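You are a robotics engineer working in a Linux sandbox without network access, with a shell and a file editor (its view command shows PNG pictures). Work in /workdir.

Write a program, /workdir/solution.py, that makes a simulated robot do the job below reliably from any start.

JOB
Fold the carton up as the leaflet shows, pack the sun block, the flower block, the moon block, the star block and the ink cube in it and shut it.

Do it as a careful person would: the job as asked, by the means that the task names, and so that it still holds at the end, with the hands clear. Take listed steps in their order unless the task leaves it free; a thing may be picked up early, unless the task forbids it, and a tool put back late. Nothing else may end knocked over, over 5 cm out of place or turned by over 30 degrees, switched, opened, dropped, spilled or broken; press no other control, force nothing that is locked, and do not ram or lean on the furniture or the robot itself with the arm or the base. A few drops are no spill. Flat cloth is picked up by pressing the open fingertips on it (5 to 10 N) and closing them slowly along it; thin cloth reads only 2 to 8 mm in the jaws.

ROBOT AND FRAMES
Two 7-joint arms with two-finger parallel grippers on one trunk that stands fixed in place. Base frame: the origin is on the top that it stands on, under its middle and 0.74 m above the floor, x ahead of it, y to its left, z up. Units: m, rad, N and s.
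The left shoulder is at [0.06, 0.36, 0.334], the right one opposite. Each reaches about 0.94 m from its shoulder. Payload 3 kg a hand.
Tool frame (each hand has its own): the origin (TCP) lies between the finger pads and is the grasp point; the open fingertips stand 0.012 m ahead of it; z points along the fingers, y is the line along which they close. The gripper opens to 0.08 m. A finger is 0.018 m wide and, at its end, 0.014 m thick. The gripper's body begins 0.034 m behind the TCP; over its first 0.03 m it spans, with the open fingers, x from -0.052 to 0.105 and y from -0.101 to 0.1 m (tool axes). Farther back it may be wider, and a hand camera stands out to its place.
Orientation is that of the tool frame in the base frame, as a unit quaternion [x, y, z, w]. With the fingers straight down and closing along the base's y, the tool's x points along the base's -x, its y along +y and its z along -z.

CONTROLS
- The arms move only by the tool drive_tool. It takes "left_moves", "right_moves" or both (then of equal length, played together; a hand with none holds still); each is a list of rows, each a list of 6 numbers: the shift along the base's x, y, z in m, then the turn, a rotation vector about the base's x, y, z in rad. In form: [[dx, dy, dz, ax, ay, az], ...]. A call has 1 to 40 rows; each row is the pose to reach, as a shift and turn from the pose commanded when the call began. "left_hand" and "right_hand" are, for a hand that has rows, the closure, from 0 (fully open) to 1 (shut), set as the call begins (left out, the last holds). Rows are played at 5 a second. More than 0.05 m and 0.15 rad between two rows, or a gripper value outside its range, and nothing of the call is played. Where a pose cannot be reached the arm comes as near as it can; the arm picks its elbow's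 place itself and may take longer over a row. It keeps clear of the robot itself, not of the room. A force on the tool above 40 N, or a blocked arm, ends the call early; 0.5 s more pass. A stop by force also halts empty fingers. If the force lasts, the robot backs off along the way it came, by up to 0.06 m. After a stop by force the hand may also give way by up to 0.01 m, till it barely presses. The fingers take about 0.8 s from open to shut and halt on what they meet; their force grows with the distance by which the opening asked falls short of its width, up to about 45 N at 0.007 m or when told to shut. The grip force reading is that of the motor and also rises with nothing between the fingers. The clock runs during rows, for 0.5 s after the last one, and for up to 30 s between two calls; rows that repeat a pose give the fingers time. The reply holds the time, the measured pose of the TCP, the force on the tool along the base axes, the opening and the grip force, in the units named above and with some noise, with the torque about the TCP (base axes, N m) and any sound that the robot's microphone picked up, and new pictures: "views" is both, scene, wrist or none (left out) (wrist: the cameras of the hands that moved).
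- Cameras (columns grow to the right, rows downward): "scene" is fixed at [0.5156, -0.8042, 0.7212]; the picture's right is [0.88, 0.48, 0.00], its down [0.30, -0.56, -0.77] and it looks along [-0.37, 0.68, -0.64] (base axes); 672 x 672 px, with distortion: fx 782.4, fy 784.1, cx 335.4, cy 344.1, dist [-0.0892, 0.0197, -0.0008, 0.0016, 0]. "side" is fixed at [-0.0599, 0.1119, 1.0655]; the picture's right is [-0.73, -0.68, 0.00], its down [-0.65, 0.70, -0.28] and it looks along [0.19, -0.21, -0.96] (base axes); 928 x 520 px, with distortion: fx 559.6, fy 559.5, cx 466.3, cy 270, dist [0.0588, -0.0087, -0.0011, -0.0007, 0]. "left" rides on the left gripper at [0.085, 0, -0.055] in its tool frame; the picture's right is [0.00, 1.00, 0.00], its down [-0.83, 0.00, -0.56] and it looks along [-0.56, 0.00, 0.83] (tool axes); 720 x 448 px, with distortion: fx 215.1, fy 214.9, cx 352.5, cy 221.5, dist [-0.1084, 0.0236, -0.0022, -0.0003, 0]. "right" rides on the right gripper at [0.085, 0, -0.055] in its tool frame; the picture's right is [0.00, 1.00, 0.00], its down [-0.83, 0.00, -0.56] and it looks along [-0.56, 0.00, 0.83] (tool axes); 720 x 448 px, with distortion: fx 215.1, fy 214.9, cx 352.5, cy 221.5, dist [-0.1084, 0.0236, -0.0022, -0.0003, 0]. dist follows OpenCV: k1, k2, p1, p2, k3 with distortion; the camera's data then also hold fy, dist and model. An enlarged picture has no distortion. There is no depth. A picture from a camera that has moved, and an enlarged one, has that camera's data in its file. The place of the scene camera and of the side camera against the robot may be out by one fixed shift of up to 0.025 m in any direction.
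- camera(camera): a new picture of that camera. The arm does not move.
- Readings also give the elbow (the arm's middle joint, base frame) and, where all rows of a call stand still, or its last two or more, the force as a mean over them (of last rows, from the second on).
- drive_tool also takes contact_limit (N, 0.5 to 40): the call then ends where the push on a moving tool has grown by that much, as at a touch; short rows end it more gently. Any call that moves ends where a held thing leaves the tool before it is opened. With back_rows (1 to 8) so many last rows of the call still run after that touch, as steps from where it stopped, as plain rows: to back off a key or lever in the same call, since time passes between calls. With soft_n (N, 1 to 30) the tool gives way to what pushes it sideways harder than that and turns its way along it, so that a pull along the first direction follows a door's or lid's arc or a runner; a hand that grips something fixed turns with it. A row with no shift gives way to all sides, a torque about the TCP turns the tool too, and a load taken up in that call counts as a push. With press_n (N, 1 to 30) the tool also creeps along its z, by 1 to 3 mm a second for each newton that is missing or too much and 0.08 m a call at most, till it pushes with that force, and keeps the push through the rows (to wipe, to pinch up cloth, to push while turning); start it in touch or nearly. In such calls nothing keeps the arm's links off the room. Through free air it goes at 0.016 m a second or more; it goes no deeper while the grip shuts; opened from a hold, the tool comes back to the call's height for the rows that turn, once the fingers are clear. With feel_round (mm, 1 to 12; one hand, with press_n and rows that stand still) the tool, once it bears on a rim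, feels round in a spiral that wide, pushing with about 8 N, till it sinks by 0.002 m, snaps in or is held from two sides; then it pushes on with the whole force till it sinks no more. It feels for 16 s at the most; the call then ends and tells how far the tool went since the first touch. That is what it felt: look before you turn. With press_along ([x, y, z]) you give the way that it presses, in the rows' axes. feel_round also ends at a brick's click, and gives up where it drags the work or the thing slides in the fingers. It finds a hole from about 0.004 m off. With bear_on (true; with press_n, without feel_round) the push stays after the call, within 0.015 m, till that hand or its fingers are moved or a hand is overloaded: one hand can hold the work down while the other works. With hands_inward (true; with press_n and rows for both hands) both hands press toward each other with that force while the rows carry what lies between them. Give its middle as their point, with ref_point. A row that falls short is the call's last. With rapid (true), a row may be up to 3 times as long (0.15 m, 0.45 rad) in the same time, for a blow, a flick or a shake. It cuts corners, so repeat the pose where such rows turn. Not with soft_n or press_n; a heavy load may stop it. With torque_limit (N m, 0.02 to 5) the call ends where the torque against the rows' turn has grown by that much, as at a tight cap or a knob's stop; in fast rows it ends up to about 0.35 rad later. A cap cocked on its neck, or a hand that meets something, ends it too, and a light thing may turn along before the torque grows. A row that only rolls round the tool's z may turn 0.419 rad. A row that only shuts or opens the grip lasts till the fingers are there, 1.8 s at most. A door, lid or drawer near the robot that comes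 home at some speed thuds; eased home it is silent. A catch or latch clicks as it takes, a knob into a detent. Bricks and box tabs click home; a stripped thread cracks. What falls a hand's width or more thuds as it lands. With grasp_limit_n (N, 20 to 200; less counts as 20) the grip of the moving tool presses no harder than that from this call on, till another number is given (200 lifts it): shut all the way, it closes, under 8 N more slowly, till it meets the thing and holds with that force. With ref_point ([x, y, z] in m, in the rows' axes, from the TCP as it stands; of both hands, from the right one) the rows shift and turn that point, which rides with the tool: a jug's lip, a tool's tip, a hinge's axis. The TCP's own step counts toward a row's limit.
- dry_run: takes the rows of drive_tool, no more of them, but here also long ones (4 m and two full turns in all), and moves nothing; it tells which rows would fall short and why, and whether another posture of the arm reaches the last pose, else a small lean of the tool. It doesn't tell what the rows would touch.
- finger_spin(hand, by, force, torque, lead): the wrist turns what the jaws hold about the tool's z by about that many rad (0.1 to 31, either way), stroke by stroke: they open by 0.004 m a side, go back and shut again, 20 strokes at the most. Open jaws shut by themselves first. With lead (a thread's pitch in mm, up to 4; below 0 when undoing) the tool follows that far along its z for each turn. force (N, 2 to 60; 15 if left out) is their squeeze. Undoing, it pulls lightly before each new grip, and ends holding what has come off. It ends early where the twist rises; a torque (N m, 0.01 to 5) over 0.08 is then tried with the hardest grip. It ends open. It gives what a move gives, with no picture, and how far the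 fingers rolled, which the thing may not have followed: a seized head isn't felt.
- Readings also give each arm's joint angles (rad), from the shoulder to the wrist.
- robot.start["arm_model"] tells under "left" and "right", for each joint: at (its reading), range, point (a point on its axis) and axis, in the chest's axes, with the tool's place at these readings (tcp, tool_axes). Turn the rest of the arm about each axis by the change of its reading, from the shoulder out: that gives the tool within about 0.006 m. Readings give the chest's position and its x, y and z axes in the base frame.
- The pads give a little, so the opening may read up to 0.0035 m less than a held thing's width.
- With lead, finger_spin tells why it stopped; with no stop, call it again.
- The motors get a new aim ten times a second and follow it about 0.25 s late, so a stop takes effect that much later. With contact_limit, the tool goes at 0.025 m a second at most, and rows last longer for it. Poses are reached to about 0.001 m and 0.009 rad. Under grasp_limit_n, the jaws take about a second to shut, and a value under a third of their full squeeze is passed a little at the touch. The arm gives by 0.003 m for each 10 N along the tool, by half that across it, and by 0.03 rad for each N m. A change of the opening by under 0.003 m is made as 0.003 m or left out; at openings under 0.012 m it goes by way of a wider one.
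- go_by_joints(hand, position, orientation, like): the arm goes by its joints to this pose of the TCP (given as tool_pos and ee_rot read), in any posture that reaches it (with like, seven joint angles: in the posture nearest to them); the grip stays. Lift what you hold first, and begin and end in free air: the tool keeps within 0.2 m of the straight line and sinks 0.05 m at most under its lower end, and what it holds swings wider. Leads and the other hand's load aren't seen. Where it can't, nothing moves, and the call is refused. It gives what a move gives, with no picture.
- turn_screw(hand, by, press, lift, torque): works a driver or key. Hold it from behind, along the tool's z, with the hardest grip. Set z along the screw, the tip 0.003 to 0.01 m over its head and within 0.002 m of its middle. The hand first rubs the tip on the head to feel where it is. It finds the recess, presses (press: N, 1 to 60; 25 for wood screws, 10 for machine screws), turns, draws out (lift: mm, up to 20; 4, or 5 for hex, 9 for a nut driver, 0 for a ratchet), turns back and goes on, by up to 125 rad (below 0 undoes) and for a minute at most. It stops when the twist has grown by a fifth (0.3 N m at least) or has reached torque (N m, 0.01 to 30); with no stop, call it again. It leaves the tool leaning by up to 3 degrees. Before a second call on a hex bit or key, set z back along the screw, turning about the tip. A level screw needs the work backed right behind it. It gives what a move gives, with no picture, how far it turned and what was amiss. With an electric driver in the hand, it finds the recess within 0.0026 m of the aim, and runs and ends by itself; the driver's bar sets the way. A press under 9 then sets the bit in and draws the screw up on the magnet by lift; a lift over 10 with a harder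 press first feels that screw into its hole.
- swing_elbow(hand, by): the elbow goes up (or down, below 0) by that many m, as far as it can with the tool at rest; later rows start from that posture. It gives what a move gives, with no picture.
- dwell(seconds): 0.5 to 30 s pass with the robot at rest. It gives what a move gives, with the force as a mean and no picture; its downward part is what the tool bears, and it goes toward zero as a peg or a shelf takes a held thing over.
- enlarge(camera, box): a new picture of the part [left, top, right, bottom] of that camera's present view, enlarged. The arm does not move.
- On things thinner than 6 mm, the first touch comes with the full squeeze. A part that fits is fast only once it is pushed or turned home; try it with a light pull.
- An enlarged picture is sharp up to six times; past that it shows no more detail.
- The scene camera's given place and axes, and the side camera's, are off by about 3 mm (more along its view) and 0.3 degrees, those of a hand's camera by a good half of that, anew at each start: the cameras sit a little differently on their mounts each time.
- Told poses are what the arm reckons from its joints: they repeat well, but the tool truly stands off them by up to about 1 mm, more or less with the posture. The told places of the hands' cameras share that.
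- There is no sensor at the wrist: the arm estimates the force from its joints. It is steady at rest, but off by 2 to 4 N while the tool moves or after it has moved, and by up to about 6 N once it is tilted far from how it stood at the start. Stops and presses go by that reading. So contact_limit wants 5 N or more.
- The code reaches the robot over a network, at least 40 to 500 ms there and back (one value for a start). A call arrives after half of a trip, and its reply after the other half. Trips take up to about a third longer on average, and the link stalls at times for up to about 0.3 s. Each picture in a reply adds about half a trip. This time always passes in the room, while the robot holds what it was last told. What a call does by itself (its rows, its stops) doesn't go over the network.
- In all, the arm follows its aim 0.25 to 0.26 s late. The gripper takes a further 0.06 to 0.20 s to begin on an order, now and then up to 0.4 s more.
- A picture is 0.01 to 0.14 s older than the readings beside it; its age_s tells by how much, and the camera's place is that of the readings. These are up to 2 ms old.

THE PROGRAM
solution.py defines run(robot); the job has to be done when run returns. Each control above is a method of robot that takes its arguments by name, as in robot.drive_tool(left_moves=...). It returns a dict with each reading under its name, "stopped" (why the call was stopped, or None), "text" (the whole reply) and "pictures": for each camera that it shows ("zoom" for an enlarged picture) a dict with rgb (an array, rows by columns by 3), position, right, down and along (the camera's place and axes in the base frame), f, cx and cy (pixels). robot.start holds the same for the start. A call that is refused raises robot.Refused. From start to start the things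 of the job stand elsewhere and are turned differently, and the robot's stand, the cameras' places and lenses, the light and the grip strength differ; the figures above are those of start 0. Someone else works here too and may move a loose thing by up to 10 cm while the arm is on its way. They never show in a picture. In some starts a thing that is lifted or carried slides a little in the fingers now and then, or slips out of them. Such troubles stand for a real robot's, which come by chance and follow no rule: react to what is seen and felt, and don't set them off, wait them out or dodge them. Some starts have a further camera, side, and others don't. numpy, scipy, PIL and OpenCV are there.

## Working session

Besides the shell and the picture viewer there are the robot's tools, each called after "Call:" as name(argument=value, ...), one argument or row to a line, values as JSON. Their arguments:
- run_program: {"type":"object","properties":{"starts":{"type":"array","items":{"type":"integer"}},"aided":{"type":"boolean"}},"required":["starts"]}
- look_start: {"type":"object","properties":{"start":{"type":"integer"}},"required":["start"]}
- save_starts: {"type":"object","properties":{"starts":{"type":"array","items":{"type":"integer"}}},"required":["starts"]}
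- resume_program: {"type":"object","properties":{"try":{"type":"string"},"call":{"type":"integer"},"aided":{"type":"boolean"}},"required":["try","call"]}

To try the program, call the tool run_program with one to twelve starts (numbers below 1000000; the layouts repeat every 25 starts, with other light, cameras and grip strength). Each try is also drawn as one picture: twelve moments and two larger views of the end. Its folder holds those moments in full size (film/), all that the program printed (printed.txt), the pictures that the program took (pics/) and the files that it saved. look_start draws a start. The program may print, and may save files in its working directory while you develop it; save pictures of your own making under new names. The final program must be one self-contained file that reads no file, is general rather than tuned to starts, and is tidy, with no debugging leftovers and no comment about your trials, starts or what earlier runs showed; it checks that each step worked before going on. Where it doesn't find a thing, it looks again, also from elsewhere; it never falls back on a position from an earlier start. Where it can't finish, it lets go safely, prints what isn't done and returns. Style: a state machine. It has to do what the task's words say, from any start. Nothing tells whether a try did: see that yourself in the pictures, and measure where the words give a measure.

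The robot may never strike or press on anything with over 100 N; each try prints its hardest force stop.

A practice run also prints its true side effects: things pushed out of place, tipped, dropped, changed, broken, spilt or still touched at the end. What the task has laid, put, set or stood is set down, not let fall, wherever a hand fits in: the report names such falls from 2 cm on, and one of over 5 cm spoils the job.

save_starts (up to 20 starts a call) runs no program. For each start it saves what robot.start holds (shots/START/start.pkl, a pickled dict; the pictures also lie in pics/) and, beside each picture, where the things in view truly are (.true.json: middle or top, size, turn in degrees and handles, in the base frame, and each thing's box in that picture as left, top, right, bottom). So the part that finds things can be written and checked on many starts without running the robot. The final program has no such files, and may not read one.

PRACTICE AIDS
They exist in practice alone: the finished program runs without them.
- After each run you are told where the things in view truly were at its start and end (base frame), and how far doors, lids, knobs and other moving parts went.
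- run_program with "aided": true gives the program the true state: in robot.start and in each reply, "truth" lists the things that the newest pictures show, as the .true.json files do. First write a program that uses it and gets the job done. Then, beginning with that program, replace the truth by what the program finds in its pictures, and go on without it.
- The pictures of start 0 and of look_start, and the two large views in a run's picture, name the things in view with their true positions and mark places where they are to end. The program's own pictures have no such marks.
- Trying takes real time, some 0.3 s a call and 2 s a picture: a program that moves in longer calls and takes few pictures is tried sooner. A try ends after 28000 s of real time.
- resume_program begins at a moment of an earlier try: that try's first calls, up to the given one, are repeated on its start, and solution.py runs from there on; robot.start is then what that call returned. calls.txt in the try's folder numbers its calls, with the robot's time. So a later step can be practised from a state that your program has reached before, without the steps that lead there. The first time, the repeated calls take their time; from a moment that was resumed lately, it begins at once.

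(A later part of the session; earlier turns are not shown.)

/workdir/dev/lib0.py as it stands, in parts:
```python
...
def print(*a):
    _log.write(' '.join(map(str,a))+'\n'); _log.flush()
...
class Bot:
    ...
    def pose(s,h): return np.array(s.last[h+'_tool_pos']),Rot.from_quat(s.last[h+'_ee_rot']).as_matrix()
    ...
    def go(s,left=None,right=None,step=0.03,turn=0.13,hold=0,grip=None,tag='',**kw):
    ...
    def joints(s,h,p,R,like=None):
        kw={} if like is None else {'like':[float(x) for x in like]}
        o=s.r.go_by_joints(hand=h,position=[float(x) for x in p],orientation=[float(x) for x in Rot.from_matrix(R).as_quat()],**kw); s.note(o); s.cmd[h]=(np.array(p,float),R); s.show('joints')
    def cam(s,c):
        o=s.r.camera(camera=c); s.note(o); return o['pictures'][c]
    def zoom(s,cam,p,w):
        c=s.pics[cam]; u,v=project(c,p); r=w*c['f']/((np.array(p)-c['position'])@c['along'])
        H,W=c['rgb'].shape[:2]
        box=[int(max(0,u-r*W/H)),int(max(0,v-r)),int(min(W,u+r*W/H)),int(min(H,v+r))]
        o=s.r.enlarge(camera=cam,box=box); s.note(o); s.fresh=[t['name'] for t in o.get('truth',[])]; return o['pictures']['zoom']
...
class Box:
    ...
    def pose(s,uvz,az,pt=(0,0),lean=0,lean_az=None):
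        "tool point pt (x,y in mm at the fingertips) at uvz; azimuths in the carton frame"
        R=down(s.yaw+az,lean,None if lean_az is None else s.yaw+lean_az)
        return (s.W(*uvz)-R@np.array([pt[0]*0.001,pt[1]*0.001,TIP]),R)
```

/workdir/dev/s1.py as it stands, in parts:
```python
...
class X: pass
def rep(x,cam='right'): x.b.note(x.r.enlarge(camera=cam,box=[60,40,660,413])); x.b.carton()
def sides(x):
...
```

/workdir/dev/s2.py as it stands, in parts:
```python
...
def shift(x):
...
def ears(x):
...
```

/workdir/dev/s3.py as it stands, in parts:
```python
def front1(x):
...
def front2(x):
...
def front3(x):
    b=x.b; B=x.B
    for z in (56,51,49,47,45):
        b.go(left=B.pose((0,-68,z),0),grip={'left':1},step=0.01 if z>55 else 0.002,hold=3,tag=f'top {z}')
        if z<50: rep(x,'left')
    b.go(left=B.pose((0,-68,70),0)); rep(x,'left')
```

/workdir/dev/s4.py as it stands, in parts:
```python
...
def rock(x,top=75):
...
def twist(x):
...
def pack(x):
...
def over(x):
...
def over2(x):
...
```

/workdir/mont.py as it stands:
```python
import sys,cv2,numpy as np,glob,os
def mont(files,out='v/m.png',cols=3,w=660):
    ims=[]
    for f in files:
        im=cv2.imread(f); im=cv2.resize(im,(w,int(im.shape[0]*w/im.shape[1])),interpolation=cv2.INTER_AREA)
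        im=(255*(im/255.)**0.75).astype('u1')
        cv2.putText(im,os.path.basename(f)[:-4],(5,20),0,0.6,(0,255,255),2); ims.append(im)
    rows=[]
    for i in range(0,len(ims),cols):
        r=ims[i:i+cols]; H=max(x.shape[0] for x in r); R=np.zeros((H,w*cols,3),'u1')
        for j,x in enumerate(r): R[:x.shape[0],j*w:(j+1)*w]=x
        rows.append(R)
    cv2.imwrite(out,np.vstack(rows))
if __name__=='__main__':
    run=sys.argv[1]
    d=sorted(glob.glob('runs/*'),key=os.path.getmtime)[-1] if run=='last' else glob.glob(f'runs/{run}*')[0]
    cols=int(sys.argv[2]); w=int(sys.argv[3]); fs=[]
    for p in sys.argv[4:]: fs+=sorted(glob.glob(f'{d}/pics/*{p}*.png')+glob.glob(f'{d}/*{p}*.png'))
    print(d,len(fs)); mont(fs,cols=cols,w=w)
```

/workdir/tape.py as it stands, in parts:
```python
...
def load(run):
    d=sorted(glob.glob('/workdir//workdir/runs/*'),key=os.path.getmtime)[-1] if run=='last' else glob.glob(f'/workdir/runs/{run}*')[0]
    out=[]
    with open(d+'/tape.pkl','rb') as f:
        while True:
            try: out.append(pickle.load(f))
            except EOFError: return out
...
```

```bash
cd /workdir; cat > dev/s5.py <<'E'
def WC(bw,l,th,d=105):
    b=np.radians(bw); p=np.radians(bw+l); t=np.radians(th); h=40*np.sin(t)
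    return 78+40*np.cos(t)+(1.5*np.sin(t) if th>20 else 0),71.5+49*np.cos(b)+d*np.cos(p)-h*np.sin(p),1.5+49*np.sin(b)+d*np.sin(p)+h*np.cos(p)
def Wp(B,s,c,lean,off=0,up=0,beta=12):
    return B.pose((s*(c[0]+off),c[1],c[2]+up),180-s*beta,(s*9.5,0),lean,(0 if s>0 else 180)-s*beta)
def wings(x):
    b=x.b; B=x.B; b.both=1
    def both(seq,**kw): return b.go(left=[Wp(B,1,WC(*a[:3]),*a[3:]) for a in seq],right=[Wp(B,-1,WC(*a[:3]),*a[3:]) for a in seq],hold=1,**kw)
    b.go(right=B.pose((-110,70,230),135),grip={'right':1})
    b.joints('right',*Wp(B,-1,WC(49,39,0),4,8,70),like=[0.6,0,0,2.4,0,1,-3])
    b.go(left=[B.pose((-40,-130,220),240),B.pose((90,-40,230),190)],grip={'left':1})
    b.joints('left',*Wp(B,1,WC(49,39,0),4,8,70),like=[1.4,0,0,2.3,-0.2,0.8,-1.3])
    both([(49,39,0,4,8)],step=0.015); b.cam('scene'); rep(x,'left')
    both([(49,39,0,4,-1)],step=0.002,tag='touch'); rep(x,'left')
    both([(55,39,0,4,-1.5),(62,40,0,4,-2)],step=0.004,tag='bias'); rep(x,'left')
    both([(64,40,22,5,-1)],step=0.003,tag='22'); rep(x,'left'); b.cam('scene')
    both([(68,41,35,7,-1),(72,41,50,10,0)],step=0.005,tag='50'); rep(x,'left')
    both([(76,41,65,13,0),(80,41,80,16,0)],step=0.005,tag='80'); rep(x,'left')
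    both([(82,41,90,18,0),(84,42,100,19,0)],step=0.005,tag='100'); rep(x,'left'); b.cam('scene')
    for a in ((88,46),(89,54),(89,62)):
        both([(*a,100,20,0)],step=0.006,tag=str(a)); rep(x,'left')
    b.cam('scene')
    both([(89,62,100,20,14)],step=0.005,tag='off'); rep(x,'left')
    both([(89,62,100,12,30,70)]); rep(x,'left'); b.cam('scene')
E
cat > dev/e20.py <<'E'
def run(robot):
    x=X(); x.r=robot; b=x.b=Bot(robot)
    sides(x); shift(x); ears(x); front1(x); front2(x); front3(x); rock(x); twist(x); pack(x); over(x); over2(x); wings(x)
E
./fk e20 046 244
```

```text
248 joints l=[171,-207,226] q=[1.4,0.2,0.0,2.1,-0.1,0.8,-1.6] | arms 20L6R5@8/16
249  l=[171,-207,156] q=[1.4,0.3,0.0,2.1,-0.1,0.7,-1.6] r=[434,-136,156] q=[0.6,0.0,-0.0,2.6,0.0,0.6,-3.1] | r leaf 10@4/6
252  l=[179,-204,156] q=[1.3,0.3,0.0,2.1,-0.1,0.7,-1.6] r=[425,-139,156] q=[0.6,-0.0,-0.0,2.6,0.0,0.6,-3.1] | r leaf 12@0/6
254  l=[171,-171,160] q=[1.3,0.2,0.0,2.3,-0.1,0.6,-1.6] r=[415,-105,160] q=[0.6,0.0,0.0,2.6,0.0,0.6,-3.0] | r leaf 19@0/10
273  l=[168,-56,76] q=[1.5,0.2,-0.1,2.6,-0.9,0.4,-0.9] r=[361,-4,76] q=[0.7,0.4,0.1,2.3,0.1,0.8,-2.9] | r leaf 13@2/4

end
```

Call:
resume_program(
  try="046_start20",
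  call=244,
  aided=true,
)

```text
start 20: the program ran to its end; ended at 507 s after 33 calls; force stops 0; side effects: order tray was pushed out of place; picture: runs/047_start20/film.png
truly, at the start (base frame, m): carton middle [0.244, -0.093, 0.002], turned -165.0 degrees; sun block middle [0.041, 0.163, 0.014], turned -95.0 degrees; carton inside top [0.245, -0.095, 0.003], turned -165.0 degrees; flower block middle [0.102, 0.158, 0.014], turned -95.0 degrees; moon block middle [0.223, 0.149, 0.014], turned -95.0 degrees; star block middle [0.284, 0.144, 0.014], turned -95.0 degrees; ink cube middle [0.162, 0.153, 0.014], turned -95.0 degrees; box folding leaflet middle [0.515, -0.046, 0.133], turned -88.0 degrees; yellow t-shirt middle [0.481, 0.35, 0.036], its own corners (two of the hem, then the upper outer ends) [[0.402, 0.345, 0.005], [0.474, 0.353, 0.005], [0.53, 0.251, 0.005], [0.426, 0.426, 0.005]], the middle of its top edge [0.565, 0.327, 0.009], 20% lying open; blue basket middle [0.478, 0.34, 0.04], turned -90.0 degrees; carton left side middle [0.347, -0.066, 0.002], turned to -0.0 degrees (shut 90.0, open 0.0); carton left front ear middle [0.322, 0.028, 0.002], turned to -0.0 degrees (shut 90.0, open 0.0); carton left back ear middle [0.371, -0.159, 0.002], turned to 0.0 degrees (shut 90.0, open 0.0); order tray middle [0.162, 0.153, 0.005], turned -5.0 degrees
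truly, at the end (base frame, m): carton middle [0.276, -0.072, 0.002], turned -165.0 degrees; sun block middle [0.038, 0.21, 0.014], turned -89.0 degrees; carton inside top [0.276, -0.074, 0.003], turned -165.0 degrees; flower block middle [0.099, 0.211, 0.014], turned -89.0 degrees; moon block middle [0.302, -0.071, 0.013], turned -75.0 degrees; star block middle [0.282, 0.213, 0.014], turned -89.0 degrees; ink cube middle [0.248, -0.084, 0.013], turned -75.0 degrees; carton left side middle [0.355, -0.051, 0.026], turned to 89.5 degrees (shut 90.0, open 0.0); carton right side middle [0.197, -0.093, 0.026], turned to 88.9 degrees (shut 90.0, open 0.0); carton right front ear middle [0.207, -0.02, 0.027], turned to 89.6 degrees (shut 90.0, open 0.0); carton left front ear middle [0.309, 0.008, 0.026], turned to 89.6 degrees (shut 90.0, open 0.0); carton wall top middle [0.258, -0.006, 0.051], turned to 84.0 degrees (shut 90.0, open 0.0); box folding leaflet middle [0.518, -0.045, 0.133], turned -89.0 degrees; carton left lid wing middle [0.396, -0.152, 0.108], turned to 0.4 degrees (shut 90.0, open 0.0); carton right lid wing middle [0.212, -0.201, 0.108], turned to 0.3 degrees (shut 90.0, open 0.0); carton inner wall middle [0.259, -0.01, 0.027], turned to 95.1 degrees (shut 90.0, open 0.0)
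truly, parts that move: carton left side turns from 90 (shut) to 0 (open) degrees: -0 at the start, -0 to 89.9 on the way, 89.5 at the end; carton left front ear turns from 90 (shut) to 0 (open) degrees: -0 at the start, -0 to 89.6 on the way, 89.6 at the end; carton left back ear turns from 90 (shut) to 0 (open) degrees: 0 at the start, 0 to 90 on the way, 86.5 at the end; carton wall top turns from 90 (shut) to 0 (open) degrees: 84 at the start, 84 to 84 on the way, 84 at the end; carton inner wall turns from 90 (shut) to 0 (open) degrees: 95.1 at the start, 95.1 to 95.1 on the way, 95.1 at the end; carton front wall turns from 90 (shut) to 0 (open) degrees: 89.4 at the start, 89.4 to 89.4 on the way, 89.4 at the end; carton right front ear turns from 90 (shut) to 0 (open) degrees: 89.6 at the start, 89.6 to 89.6 on the way, 89.6 at the end; carton left lid wing turns from 90 (shut) to 0 (open) degrees: 0.2 at the start, 0.2 to 0.4 on the way, 0.4 at the end
```

```bash
cd /workdir; ./lg 40; python3 mont.py last 3 500 scene >/dev/null
```

```text
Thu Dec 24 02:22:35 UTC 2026
/workdir/runs/047_start20

=== live from here
[joints] #246 t=475.6 l p=377 92 143 e=0.3 0.3 0.0 F=1 0 -1 op=24 r p=434 -137 226 e=-0.1 -0.4 -0.3 F=1 -1 1 op=0
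[joints] #248 t=480.5 l p=170 -207 226 e=-0.3 -0.4 -0.3 F=-0 0 -1 op=0 r p=434 -137 226 e=-0.1 -0.6 -0.3 F=1 -1 1 op=0
 carton [0.276, -0.072, 0.002] -165.0 0 {'ls': 89.5, 'lbe': 86.6, 'rs': 88.9, 'rbe': 90.0, 'l': 39.2, 'lf': 68.4}
[touch] #252 t=484.6 l p=180 -204 156 e=0.1 0.3 -0.2 F=-1 -0 -1 op=0 r p=426 -139 156 e=0.7 -0.2 -0.3 F=1 -0 1 op=0
 carton [0.276, -0.072, 0.002] -165.0 0 {'ls': 89.5, 'lbe': 86.5, 'rs': 88.9, 'rbe': 90.0, 'l': 38.6, 'lf': 68.4}
[bias] #254 t=487.4 l p=171 -171 160 e=-0.1 0.2 -0.1 F=-0 -2 0 op=0 r p=415 -105 160 e=0.1 0.1 -0.3 F=0 -1 -0 op=0
 carton [0.276, -0.072, 0.002] -165.0 0 {'ls': 89.5, 'lbe': 86.5, 'rs': 88.9, 'rbe': 90.0, 'l': 38.6, 'lf': 68.4}
[22] #256 t=489.9 l p=167 -152 156 e=-0.1 -0.3 -0.0 F=0 -3 -1 op=0 r p=408 -87 156 e=-0.5 -0.2 -0.2 F=1 -1 0 op=0
 carton [0.276, -0.072, 0.002] -165.0 0 {'ls': 89.5, 'lbe': 86.5, 'rs': 88.9, 'rbe': 90.0, 'l': 38.6, 'lf': 68.4}
[50] #259 t=492.9 l p=167 -115 144 e=-0.0 -0.1 -0.4 F=0 -2 -0 op=0 r p=391 -55 144 e=-0.2 -0.3 0.1 F=1 -0 1 op=0
 carton [0.276, -0.072, 0.002] -165.0 0 {'ls': 89.5, 'lbe': 86.5, 'rs': 88.9, 'rbe': 90.0, 'l': 38.6, 'lf': 68.4}
[80] #261 t=495.6 l p=177 -86 129 e=0.1 -0.1 -0.3 F=-1 -3 1 op=0 r p=367 -34 129 e=-0.4 -0.0 -0.1 F=1 -1 2 op=0
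 carton [0.276, -0.072, 0.002] -165.0 0 {'ls': 89.5, 'lfe': 89.6, 'lbe': 86.5, 'rs': 88.9, 'rbe': 90.0, 'rfe': 89.6, 'wt': 84.0}
[100] #263 t=497.4 l p=187 -74 122 e=-0.1 -0.4 0.2 F=-1 -2 -1 op=0 r p=352 -29 121 e=-0.3 -0.5 -0.1 F=2 -1 2 op=0
 carton [0.276, -0.072, 0.002] -165.0 0 {'ls': 89.5, 'lfe': 89.6, 'rs': 88.9, 'rbe': 90.0, 'rfe': 89.6, 'wt': 84.0, 'iw': 95.1}
[(88, 46)] #266 t=499.3 l p=184 -62 107 e=-0.2 0.1 -0.5 F=0 -1 -1 op=0 r p=350 -18 108 e=-0.2 0.3 0.0 F=2 -0 2 op=0
 carton [0.276, -0.072, 0.002] -165.0 0 {'ls': 89.5, 'lfe': 89.6, 'lbe': 86.5, 'rs': 88.9, 'rbe': 90.0, 'rfe': 89.6, 'fw': 89.4, 'wt': 84.0, 'iw': 95.1}
[(89, 54)] #268 t=500.9 l p=182 -56 91 e=-0.7 -0.2 -0.1 F=-0 -2 1 op=0 r p=348 -11 91 e=0.1 0.0 -0.4 F=1 -1 2 op=0
 carton [0.276, -0.072, 0.002] -165.0 0 {'ls': 89.5, 'lfe': 89.6, 'lbe': 86.5, 'rs': 88.9, 'rbe': 90.0, 'rfe': 89.6, 'fw': 89.4, 'wt': 84.0, 'iw': 95.1}
[(89, 62)] #270 t=502.6 l p=182 -53 76 e=0.1 -0.4 0.2 F=-0 -2 1 op=0 r p=347 -8 76 e=-0.2 -0.0 -0.4 F=2 -1 1 op=0
 carton [0.276, -0.072, 0.002] -165.0 0 {'ls': 89.5, 'lfe': 89.6, 'lbe': 86.5, 'rs': 88.9, 'rbe': 90.0, 'rfe': 89.6, 'fw': 89.4, 'wt': 84.0, 'iw': 95.1}
[off] #273 t=504.4 l p=168 -56 76 e=-0.1 0.3 -0.0 F=-1 -2 -0 op=0 r p=360 -5 76 e=-0.2 -0.3 0.2 F=1 0 2 op=0
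 carton [0.276, -0.072, 0.002] -165.0 0 {'ls': 89.5, 'lfe': 89.6, 'lbe': 86.5, 'rs': 88.9, 'rbe': 90.0, 'rfe': 89.6, 'fw': 89.4, 'wt': 84.0, 'iw': 95.1}
 carton [0.276, -0.072, 0.002] -165.0 0 {'ls': 89.5, 'lfe': 89.6, 'rs': 88.9, 'rfe': 89.6, 'wt': 84.0, 'iw': 95.1}
```

View /workdir/v/m.png

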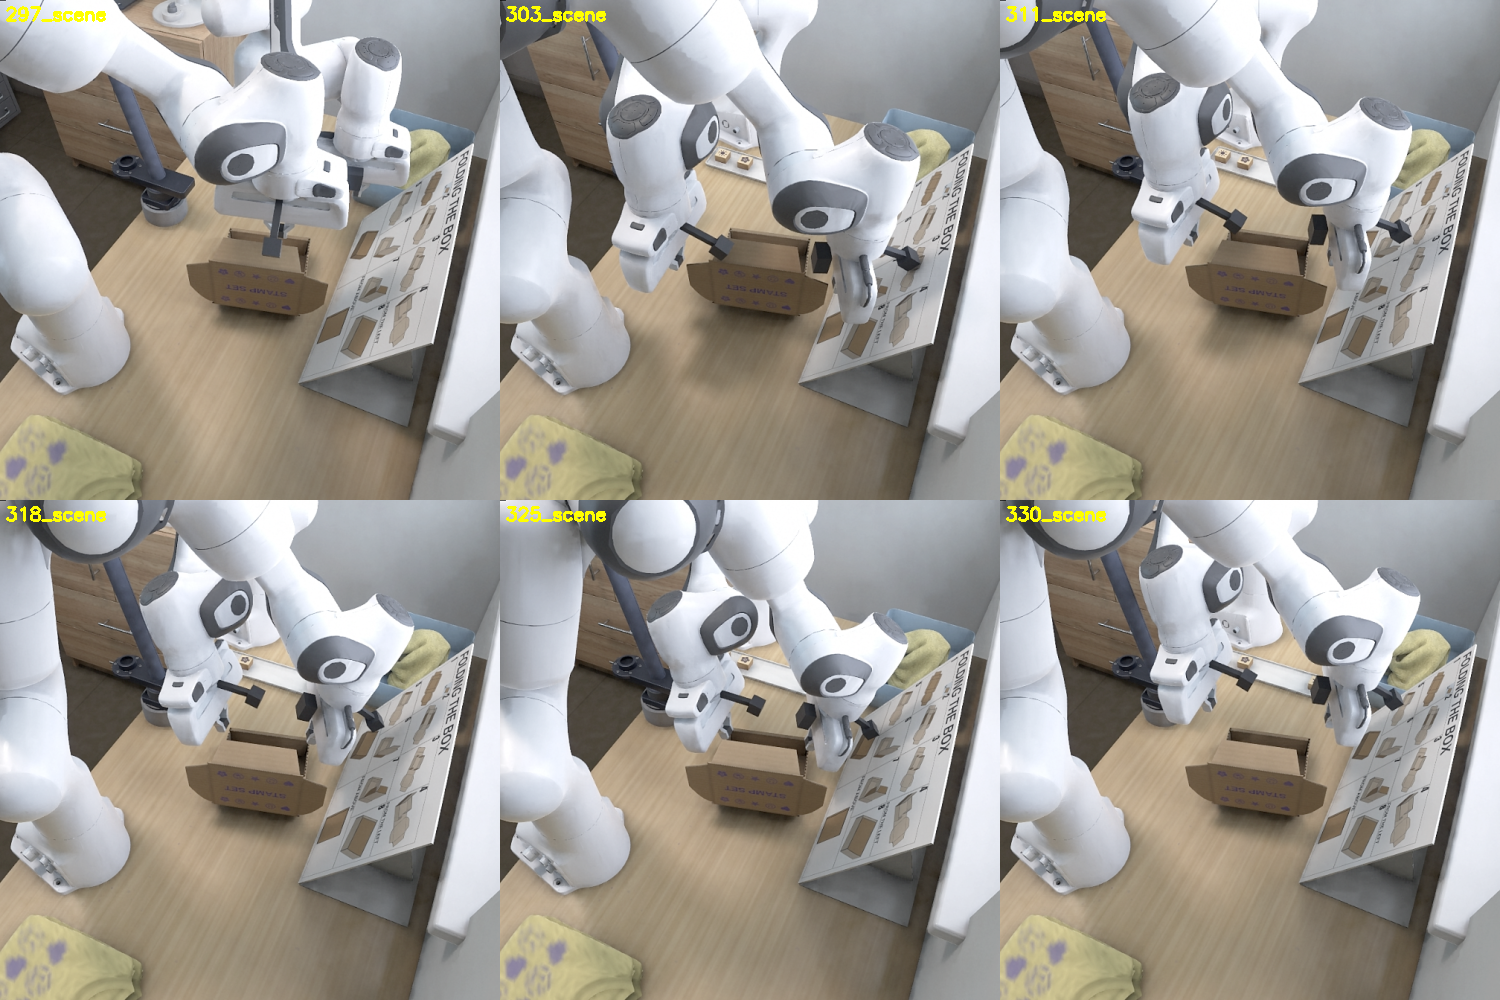

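```bash
cd /workdir; ls runs/047_start20/pics | tail -48 | grep png | tr '\n' ' '; python3 - <<'E'
import cv2,glob,numpy as np,json
f=sorted(glob.glob('/workdir/runs/047_start20/pics/*zoom.png'))
f=[x for x in f if int(x.split('/')[-1][:3])>300][:3]
im=[cv2.imread(x) for x in f]; print(f,im[0].shape)
cv2.imwrite('/workdir/v/m.png',np.vstack([cv2.resize(i,(1000,int(1000*i.shape[0]/i.shape[1]))) for i in im]))
E
python3 - <<'E'
import json
for t in json.load(open('/workdir/shots/20/pics/000_scene.true.json')):
    if 'wing' in t['name'] or t['name'] in('carton','carton lid','carton lid flap'): print(t)
E
```

```text
297_scene.png 303_scene.png 304_zoom.png 306_zoom.png 308_zoom.png 310_zoom.png 311_scene.png 313_zoom.png 315_zoom.png 317_zoom.png 318_scene.png 320_zoom.png 322_zoom.png 324_zoom.png 325_scene.png 327_zoom.png 329_zoom.png 330_scene.png ['/workdir/runs/047_start20/pics/304_zoom.png', '/workdir/runs/047_start20/pics/306_zoom.png', '/workdir/runs/047_start20/pics/308_zoom.png'] (450, 720, 3)Traceback (most recent call last):
  File "<stdin>", line 3, in <module>
TypeError: string indices must be integers, not 'str'
```

View /workdir/v/m.png

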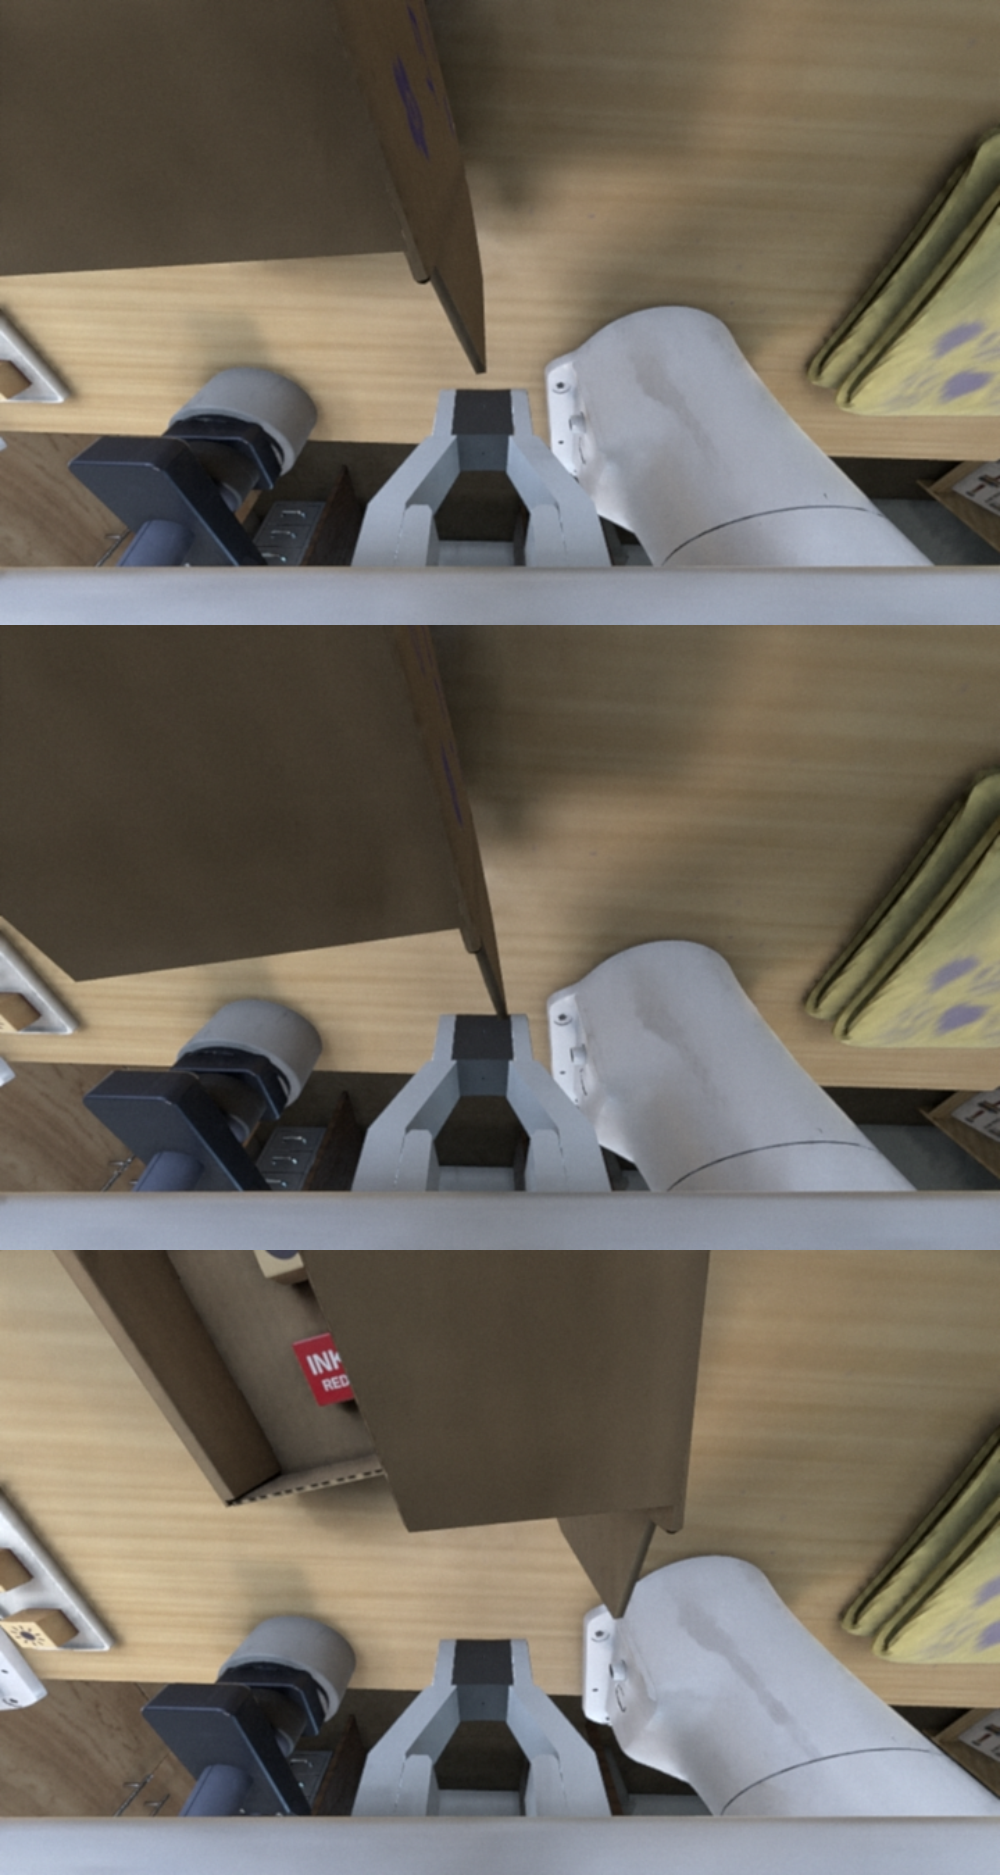

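```bash
cd /workdir; cat > dev/s5.py <<'E'
def WC(bw,l,th,d=105):
    b=np.radians(bw); p=np.radians(bw+l); t=np.radians(th); h=40*np.sin(t)
    return 78+40*np.cos(t)+(1.5*np.sin(t) if th>20 else 0),71.5+49*np.cos(b)+d*np.cos(p)-h*np.sin(p),1.5+49*np.sin(b)+d*np.sin(p)+h*np.cos(p)
def Wp(B,s,c,lean,off=0,up=0,beta=0):
    return B.pose((s*(c[0]+off),c[1],c[2]+up),180-s*beta,(s*9.5,0),lean,(0 if s>0 else 180)-s*beta)
def wings0(x):
    b=x.b; B=x.B; b.both=1
    def both(seq,**kw): return b.go(left=[Wp(B,1,WC(*a[:3]),*a[3:]) for a in seq],right=[Wp(B,-1,WC(*a[:3]),*a[3:]) for a in seq],hold=1,**kw)
    x.both=both
    b.go(right=B.pose((-110,70,230),135),grip={'right':1})
    b.joints('right',*Wp(B,-1,WC(49,39,0),4,8,70,12),like=[0.6,0,0,2.4,0,1,-3])
    b.go(left=[B.pose((-40,-130,220),240),B.pose((90,-40,230),190)],grip={'left':1})
    b.joints('left',*Wp(B,1,WC(49,39,0),4,8,70,12),like=[1.4,0,0,2.3,-0.2,0.8,-1.3])
def wings(x):
    wings0(x); both=x.both; b=x.b
    both([(49,39,0,0,6,40),(49,39,0,0,6)],step=0.015); rep(x,'left')
    both([(49,39,0,0,-2)],step=0.002,tag='touch'); rep(x,'left')
    both([(55,39,0,0,-2)],step=0.004,tag='bias'); rep(x,'left')
    both([(62,40,0,0,-2),(70,41,0,0,-2)],step=0.004,tag='bias'); rep(x,'left')
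    both([(78,43,0,0,-2)],step=0.004,tag='bias'); rep(x,'left')
    both([(78,43,22,3,-2)],step=0.003,tag='22'); rep(x,'left')
    both([(78,43,35,7,-2),(78,42,50,10,0)],step=0.005,tag='50'); rep(x,'left')
    both([(78,42,65,13,0),(80,41,80,16,0)],step=0.005,tag='80'); rep(x,'left')
    both([(82,41,90,18,0),(84,42,100,19,0)],step=0.005,tag='100'); rep(x,'left'); b.cam('scene')
    for a in ((88,46),(89,54),(89,62)):
        both([(*a,100,20,0)],step=0.006,tag=str(a)); rep(x,'left')
    b.cam('scene')
    both([(89,62,100,20,14)],step=0.005,tag='off'); rep(x,'left')
    both([(89,62,100,12,30,70)]); rep(x,'left'); b.cam('scene')
E
./fk e20 047 248
cat > mz.py <<'E'
import cv2,glob,numpy as np,sys,os
d=max(glob.glob('/workdir/runs/*'),key=os.path.getmtime); n=int(sys.argv[1]); cols=int(sys.argv[2]); W=int(sys.argv[3]); kinds=sys.argv[4:] or ['zoom']
f=sorted([x for x in glob.glob(d+'/pics/*.png') if any(x.endswith(k+'.png') for k in kinds)],key=lambda x:int(os.path.basename(x).split('_')[0]))[-n:]
H=max(int(W*cv2.imread(x).shape[0]/cv2.imread(x).shape[1]) for x in f); out=np.zeros((H*((len(f)+cols-1)//cols),W*cols,3),'u1')
for i,x in enumerate(f):
    im=cv2.imread(x); im=cv2.resize(im,(W,int(W*im.shape[0]/im.shape[1])),interpolation=cv2.INTER_AREA); cv2.putText(im,os.path.basename(x)[:-4],(4,16),0,0.5,(0,255,255),1)
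    out[i//cols*H:i//cols*H+im.shape[0],i%cols*W:i%cols*W+W]=im
cv2.imwrite('/workdir/v/m.png',out)
E
```

```text
249  l=[173,-209,157] q=[1.1,0.3,0.2,2.1,-0.1,0.7,-1.4] r=[432,-140,157] q=[0.6,-0.0,-0.0,2.6,-0.0,0.5,-2.9] | r leaf 12@4/6
251  l=[181,-207,157] q=[1.1,0.3,0.2,2.1,-0.1,0.7,-1.4] r=[424,-142,157] q=[0.6,-0.0,-0.0,2.6,-0.0,0.5,-2.9] | r leaf 14@0/5
253  l=[177,-192,160] q=[1.1,0.3,0.2,2.2,-0.1,0.7,-1.4] r=[420,-127,160] q=[0.6,-0.0,-0.0,2.6,-0.0,0.5,-2.8] | r leaf 20@0/5
272  l=[182,-56,76] q=[1.2,0.2,0.1,2.5,-0.8,0.5,-0.8] r=[348,-11,76] q=[0.7,0.3,0.1,2.3,0.2,0.8,-2.7] | r leaf 17@2/4
275  l=[168,-59,76] q=[1.2,0.2,0.1,2.5,-0.8,0.5,-0.8] r=[362,-7,76] q=[0.7,0.4,0.1,2.3,0.2,0.8,-2.7] | r leaf 5@2/4
277  l=[154,-63,148] q=[1.2,0.0,0.2,2.6,-0.4,0.6,-1.2] r=[376,-3,148] q=[0.7,0.2,0.1,2.3,0.1,0.8,-2.7] | r leaf 16@0/4

end
```

Call:
resume_program(
  try="047_start20",
  call=248,
  aided=true,
)

```text
start 20: the program ran to its end; ended at 510 s after 31 calls; force stops 0; side effects: order tray was pushed out of place; picture: runs/048_start20/film.png
truly, at the start (base frame, m): carton middle [0.244, -0.093, 0.002], turned -165.0 degrees; sun block middle [0.041, 0.163, 0.014], turned -95.0 degrees; carton inside top [0.245, -0.095, 0.003], turned -165.0 degrees; flower block middle [0.102, 0.158, 0.014], turned -95.0 degrees; moon block middle [0.223, 0.149, 0.014], turned -95.0 degrees; star block middle [0.284, 0.144, 0.014], turned -95.0 degrees; ink cube middle [0.162, 0.153, 0.014], turned -95.0 degrees; box folding leaflet middle [0.515, -0.046, 0.133], turned -88.0 degrees; yellow t-shirt middle [0.481, 0.35, 0.036], its own corners (two of the hem, then the upper outer ends) [[0.402, 0.345, 0.005], [0.474, 0.353, 0.005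], [0.53, 0.251, 0.005], [0.426, 0.426, 0.005]], the middle of its top edge [0.565, 0.327, 0.009], 20% lying open; blue basket middle [0.478, 0.34, 0.04], turned -90.0 degrees; carton left side middle [0.347, -0.066, 0.002], turned to -0.0 degrees (shut 90.0, open 0.0); carton left front ear middle [0.322, 0.028, 0.002], turned to -0.0 degrees (shut 90.0, open 0.0); carton left back ear middle [0.371, -0.159, 0.002], turned to 0.0 degrees (shut 90.0, open 0.0); order tray middle [0.162, 0.153, 0.005], turned -5.0 degrees
truly, at the end (base frame, m): carton middle [0.245, -0.054, 0.002], turned -155.0 degrees; sun block middle [0.038, 0.21, 0.014], turned -89.0 degrees; carton inside top [0.246, -0.056, 0.003], turned -155.0 degrees; flower block middle [0.099, 0.211, 0.014], turned -89.0 degrees; moon block middle [0.272, -0.048, 0.013], turned -65.0 degrees; star block middle [0.282, 0.213, 0.014], turned -89.0 degrees; ink cube middle [0.22, -0.069, 0.013], turned -65.0 degrees; carton left lid wing middle [0.356, -0.074, 0.101], turned to 38.0 degrees (shut 90.0, open 0.0); carton right lid wing middle [0.195, -0.142, 0.098], turned to 70.8 degrees (shut 90.0, open 0.0); carton lid flap middle [0.259, -0.083, 0.168], turned to 55.6 degrees (shut 90.0, open 0.0); carton right side middle [0.172, -0.088, 0.026], turned to 90.6 degrees (shut 90.0, open 0.0); carton wall top middle [0.217, 0.008, 0.051], turned to 84.0 degrees (shut 90.0, open 0.0); carton left side middle [0.319, -0.02, 0.026], turned to 91.6 degrees (shut 90.0, open 0.0); carton lid middle [0.277, -0.123, 0.102], turned to 59.9 degrees (shut 90.0, open 0.0); carton inner wall middle [0.218, 0.005, 0.027], turned to 95.1 degrees (shut 90.0, open 0.0); carton front wall middle [0.215, 0.011, 0.026],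 turned to 89.5 degrees (shut 90.0, open 0.0)
truly, parts that move: carton left side turns from 90 (shut) to 0 (open) degrees: -0 at the start, -0 to 91.7 on the way, 91.6 at the end; carton left front ear turns from 90 (shut) to 0 (open) degrees: -0 at the start, -0 to 89.6 on the way, 89.6 at the end; carton left back ear turns from 90 (shut) to 0 (open) degrees: 0 at the start, 0 to 88 on the way, 87.9 at the end; carton lid flap turns from 90 (shut) to 0 (open) degrees: 68.4 at the start, 52.2 to 68.4 on the way, 55.6 at the end; carton lid turns from 90 (shut) to 0 (open) degrees: 39.2 at the start, 36.9 to 104.1 on the way, 59.9 at the end; carton left lid wing turns from 90 (shut) to 0 (open) degrees: 0.4 at the start, 0.4 to 71 on the way, 38 at the end; carton right lid wing turns from 90 (shut) to 0 (open) degrees: 0.3 at the start, 0.3 to 126.7 on the way, 70.8 at the end; carton wall top turns from 90 (shut) to 0 (open) degrees: 84 at the start, 84 to 84 on the way, 84 at the end
```

```bash
cd /workdir; ./lg 40 | sed "s/'[lr][sfb]e\?': [0-9.]*,\? \?//g; s/'\(wt\|iw\|fw\)': [0-9.]*,\? \?//g"; python3 mz.py 14 3 520
```

```text
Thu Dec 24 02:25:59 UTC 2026
/workdir/runs/048_start20

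=== live from here
[joints] #248 t=480.5 l p=170 -207 226 e=-0.3 -0.4 -0.3 F=-0 0 -1 op=0 r p=434 -137 226 e=-0.1 -0.6 -0.3 F=1 -1 1 op=0
 carton [0.276, -0.072, 0.002] -165.0 0 {'l': 39.2, }
[touch] #251 t=485.6 l p=179 -206 156 e=-2.5 -0.4 -0.2 F=-3 -3 -2 op=0 r p=426 -141 157 e=1.6 0.4 0.3 F=4 0 -0 op=0
 carton [0.276, -0.072, 0.002] -165.0 0 {'l': 39.1, }
[bias] #253 t=487.4 l p=176 -192 160 e=-2.0 -0.8 0.6 F=-5 -4 -0 op=0 r p=422 -127 160 e=2.0 -0.0 0.4 F=6 0 -0 op=0
 carton [0.273, -0.063, 0.003] -165.0 1 {'l': 38.2, }
[bias] #255 t=490.7 l p=165 -152 159 e=-2.1 -0.8 0.3 F=-4 -3 -1 op=0 r p=411 -86 159 e=1.5 0.0 0.6 F=6 1 1 op=0
 carton [0.263, -0.027, 0.002] -165.0 0 {'l': 36.9, }
[bias] #257 t=492.9 l p=159 -130 153 e=-1.5 -1.0 0.8 F=-4 -4 1 op=0 r p=405 -64 154 e=1.9 -0.1 1.5 F=5 1 2 op=0
 carton [0.263, -0.024, 0.002] -165.0 0 {'rlw': 1.6, 'l': 52.8, 'llw': 0.7, }
[22] #259 t=495.2 l p=155 -118 145 e=-3.9 -1.5 1.0 F=-9 -4 1 op=0 r p=402 -52 147 e=3.5 0.6 2.3 F=11 3 2 op=0
 carton [0.262, -0.024, 0.002] -165.0 0 {'rlw': 3.7, 'l': 64.3, 'llw': 3.1, }
[50] #261 t=497.0 l p=162 -103 137 e=-1.4 -0.5 0.3 F=-4 -2 -1 op=0 r p=391 -42 139 e=2.5 0.6 2.6 F=5 1 4 op=0
 carton [0.249, -0.037, 0.004] -159.0 2 {'rlw': 60.4, 'l': 66.2, 'llw': 19.1, }
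[80] #263 t=499.0 l p=175 -89 130 e=-2.3 -1.0 0.7 F=-6 -3 0 op=0 r p=371 -36 132 e=2.6 1.1 2.6 F=6 2 5 op=0
 carton [0.23, -0.048, 0.006] -157.0 3 {'bw': 47.2, 'rlw': 117.2, 'l': 70.1, 'llw': 18.0, }
[100] #265 t=500.9 l p=186 -78 123 e=-1.8 -1.9 2.1 F=-5 -4 5 op=0 r p=355 -31 122 e=1.5 0.2 0.6 F=4 1 0 op=0
 carton [0.252, -0.049, 0.002] -163.0 0 {'rlw': 120.8, 'l': 66.3, 'llw': 70.9, }
[(88, 46)] #268 t=502.7 l p=183 -66 113 e=-1.8 -1.4 5.3 F=-5 1 12 op=0 r p=352 -21 109 e=1.0 -0.1 0.9 F=5 -1 1 op=0
 carton [0.251, -0.048, 0.002] -162.0 0 {'rlw': 126.7, 'l': 75.7, 'llw': 70.5, }
[(89, 54)] #270 t=504.4 l p=181 -60 95 e=-2.3 -1.7 4.0 F=-8 -4 8 op=0 r p=350 -14 91 e=1.4 0.0 -0.1 F=6 1 -1 op=0
 carton [0.252, -0.047, 0.003] -159.0 1 {'rlw': 96.0, 'l': 92.8, 'llw': 69.6, }
[(89, 62)] #272 t=506.0 l p=179 -57 82 e=-2.8 -2.2 6.2 F=-8 -3 12 op=0 r p=351 -9 78 e=3.4 1.5 1.8 F=10 3 1 op=0
 carton [0.249, -0.047, 0.002] -157.0 0 {'rlw': 97.4, 'llw': 63.3, }
[off] #275 t=508.0 l p=168 -58 76 e=-0.2 0.2 -0.1 F=-0 -2 0 op=0 r p=361 -6 77 e=-0.2 0.4 0.6 F=-0 0 4 op=0
 carton [0.246, -0.054, 0.002] -155.0 0 {'rlw': 97.9, 'l': 102.0, 'llw': 38.2, }
 carton [0.245, -0.054, 0.002] -155.0 0 {'rlw': 70.8, 'l': 59.9, 'llw': 38.0, }
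```

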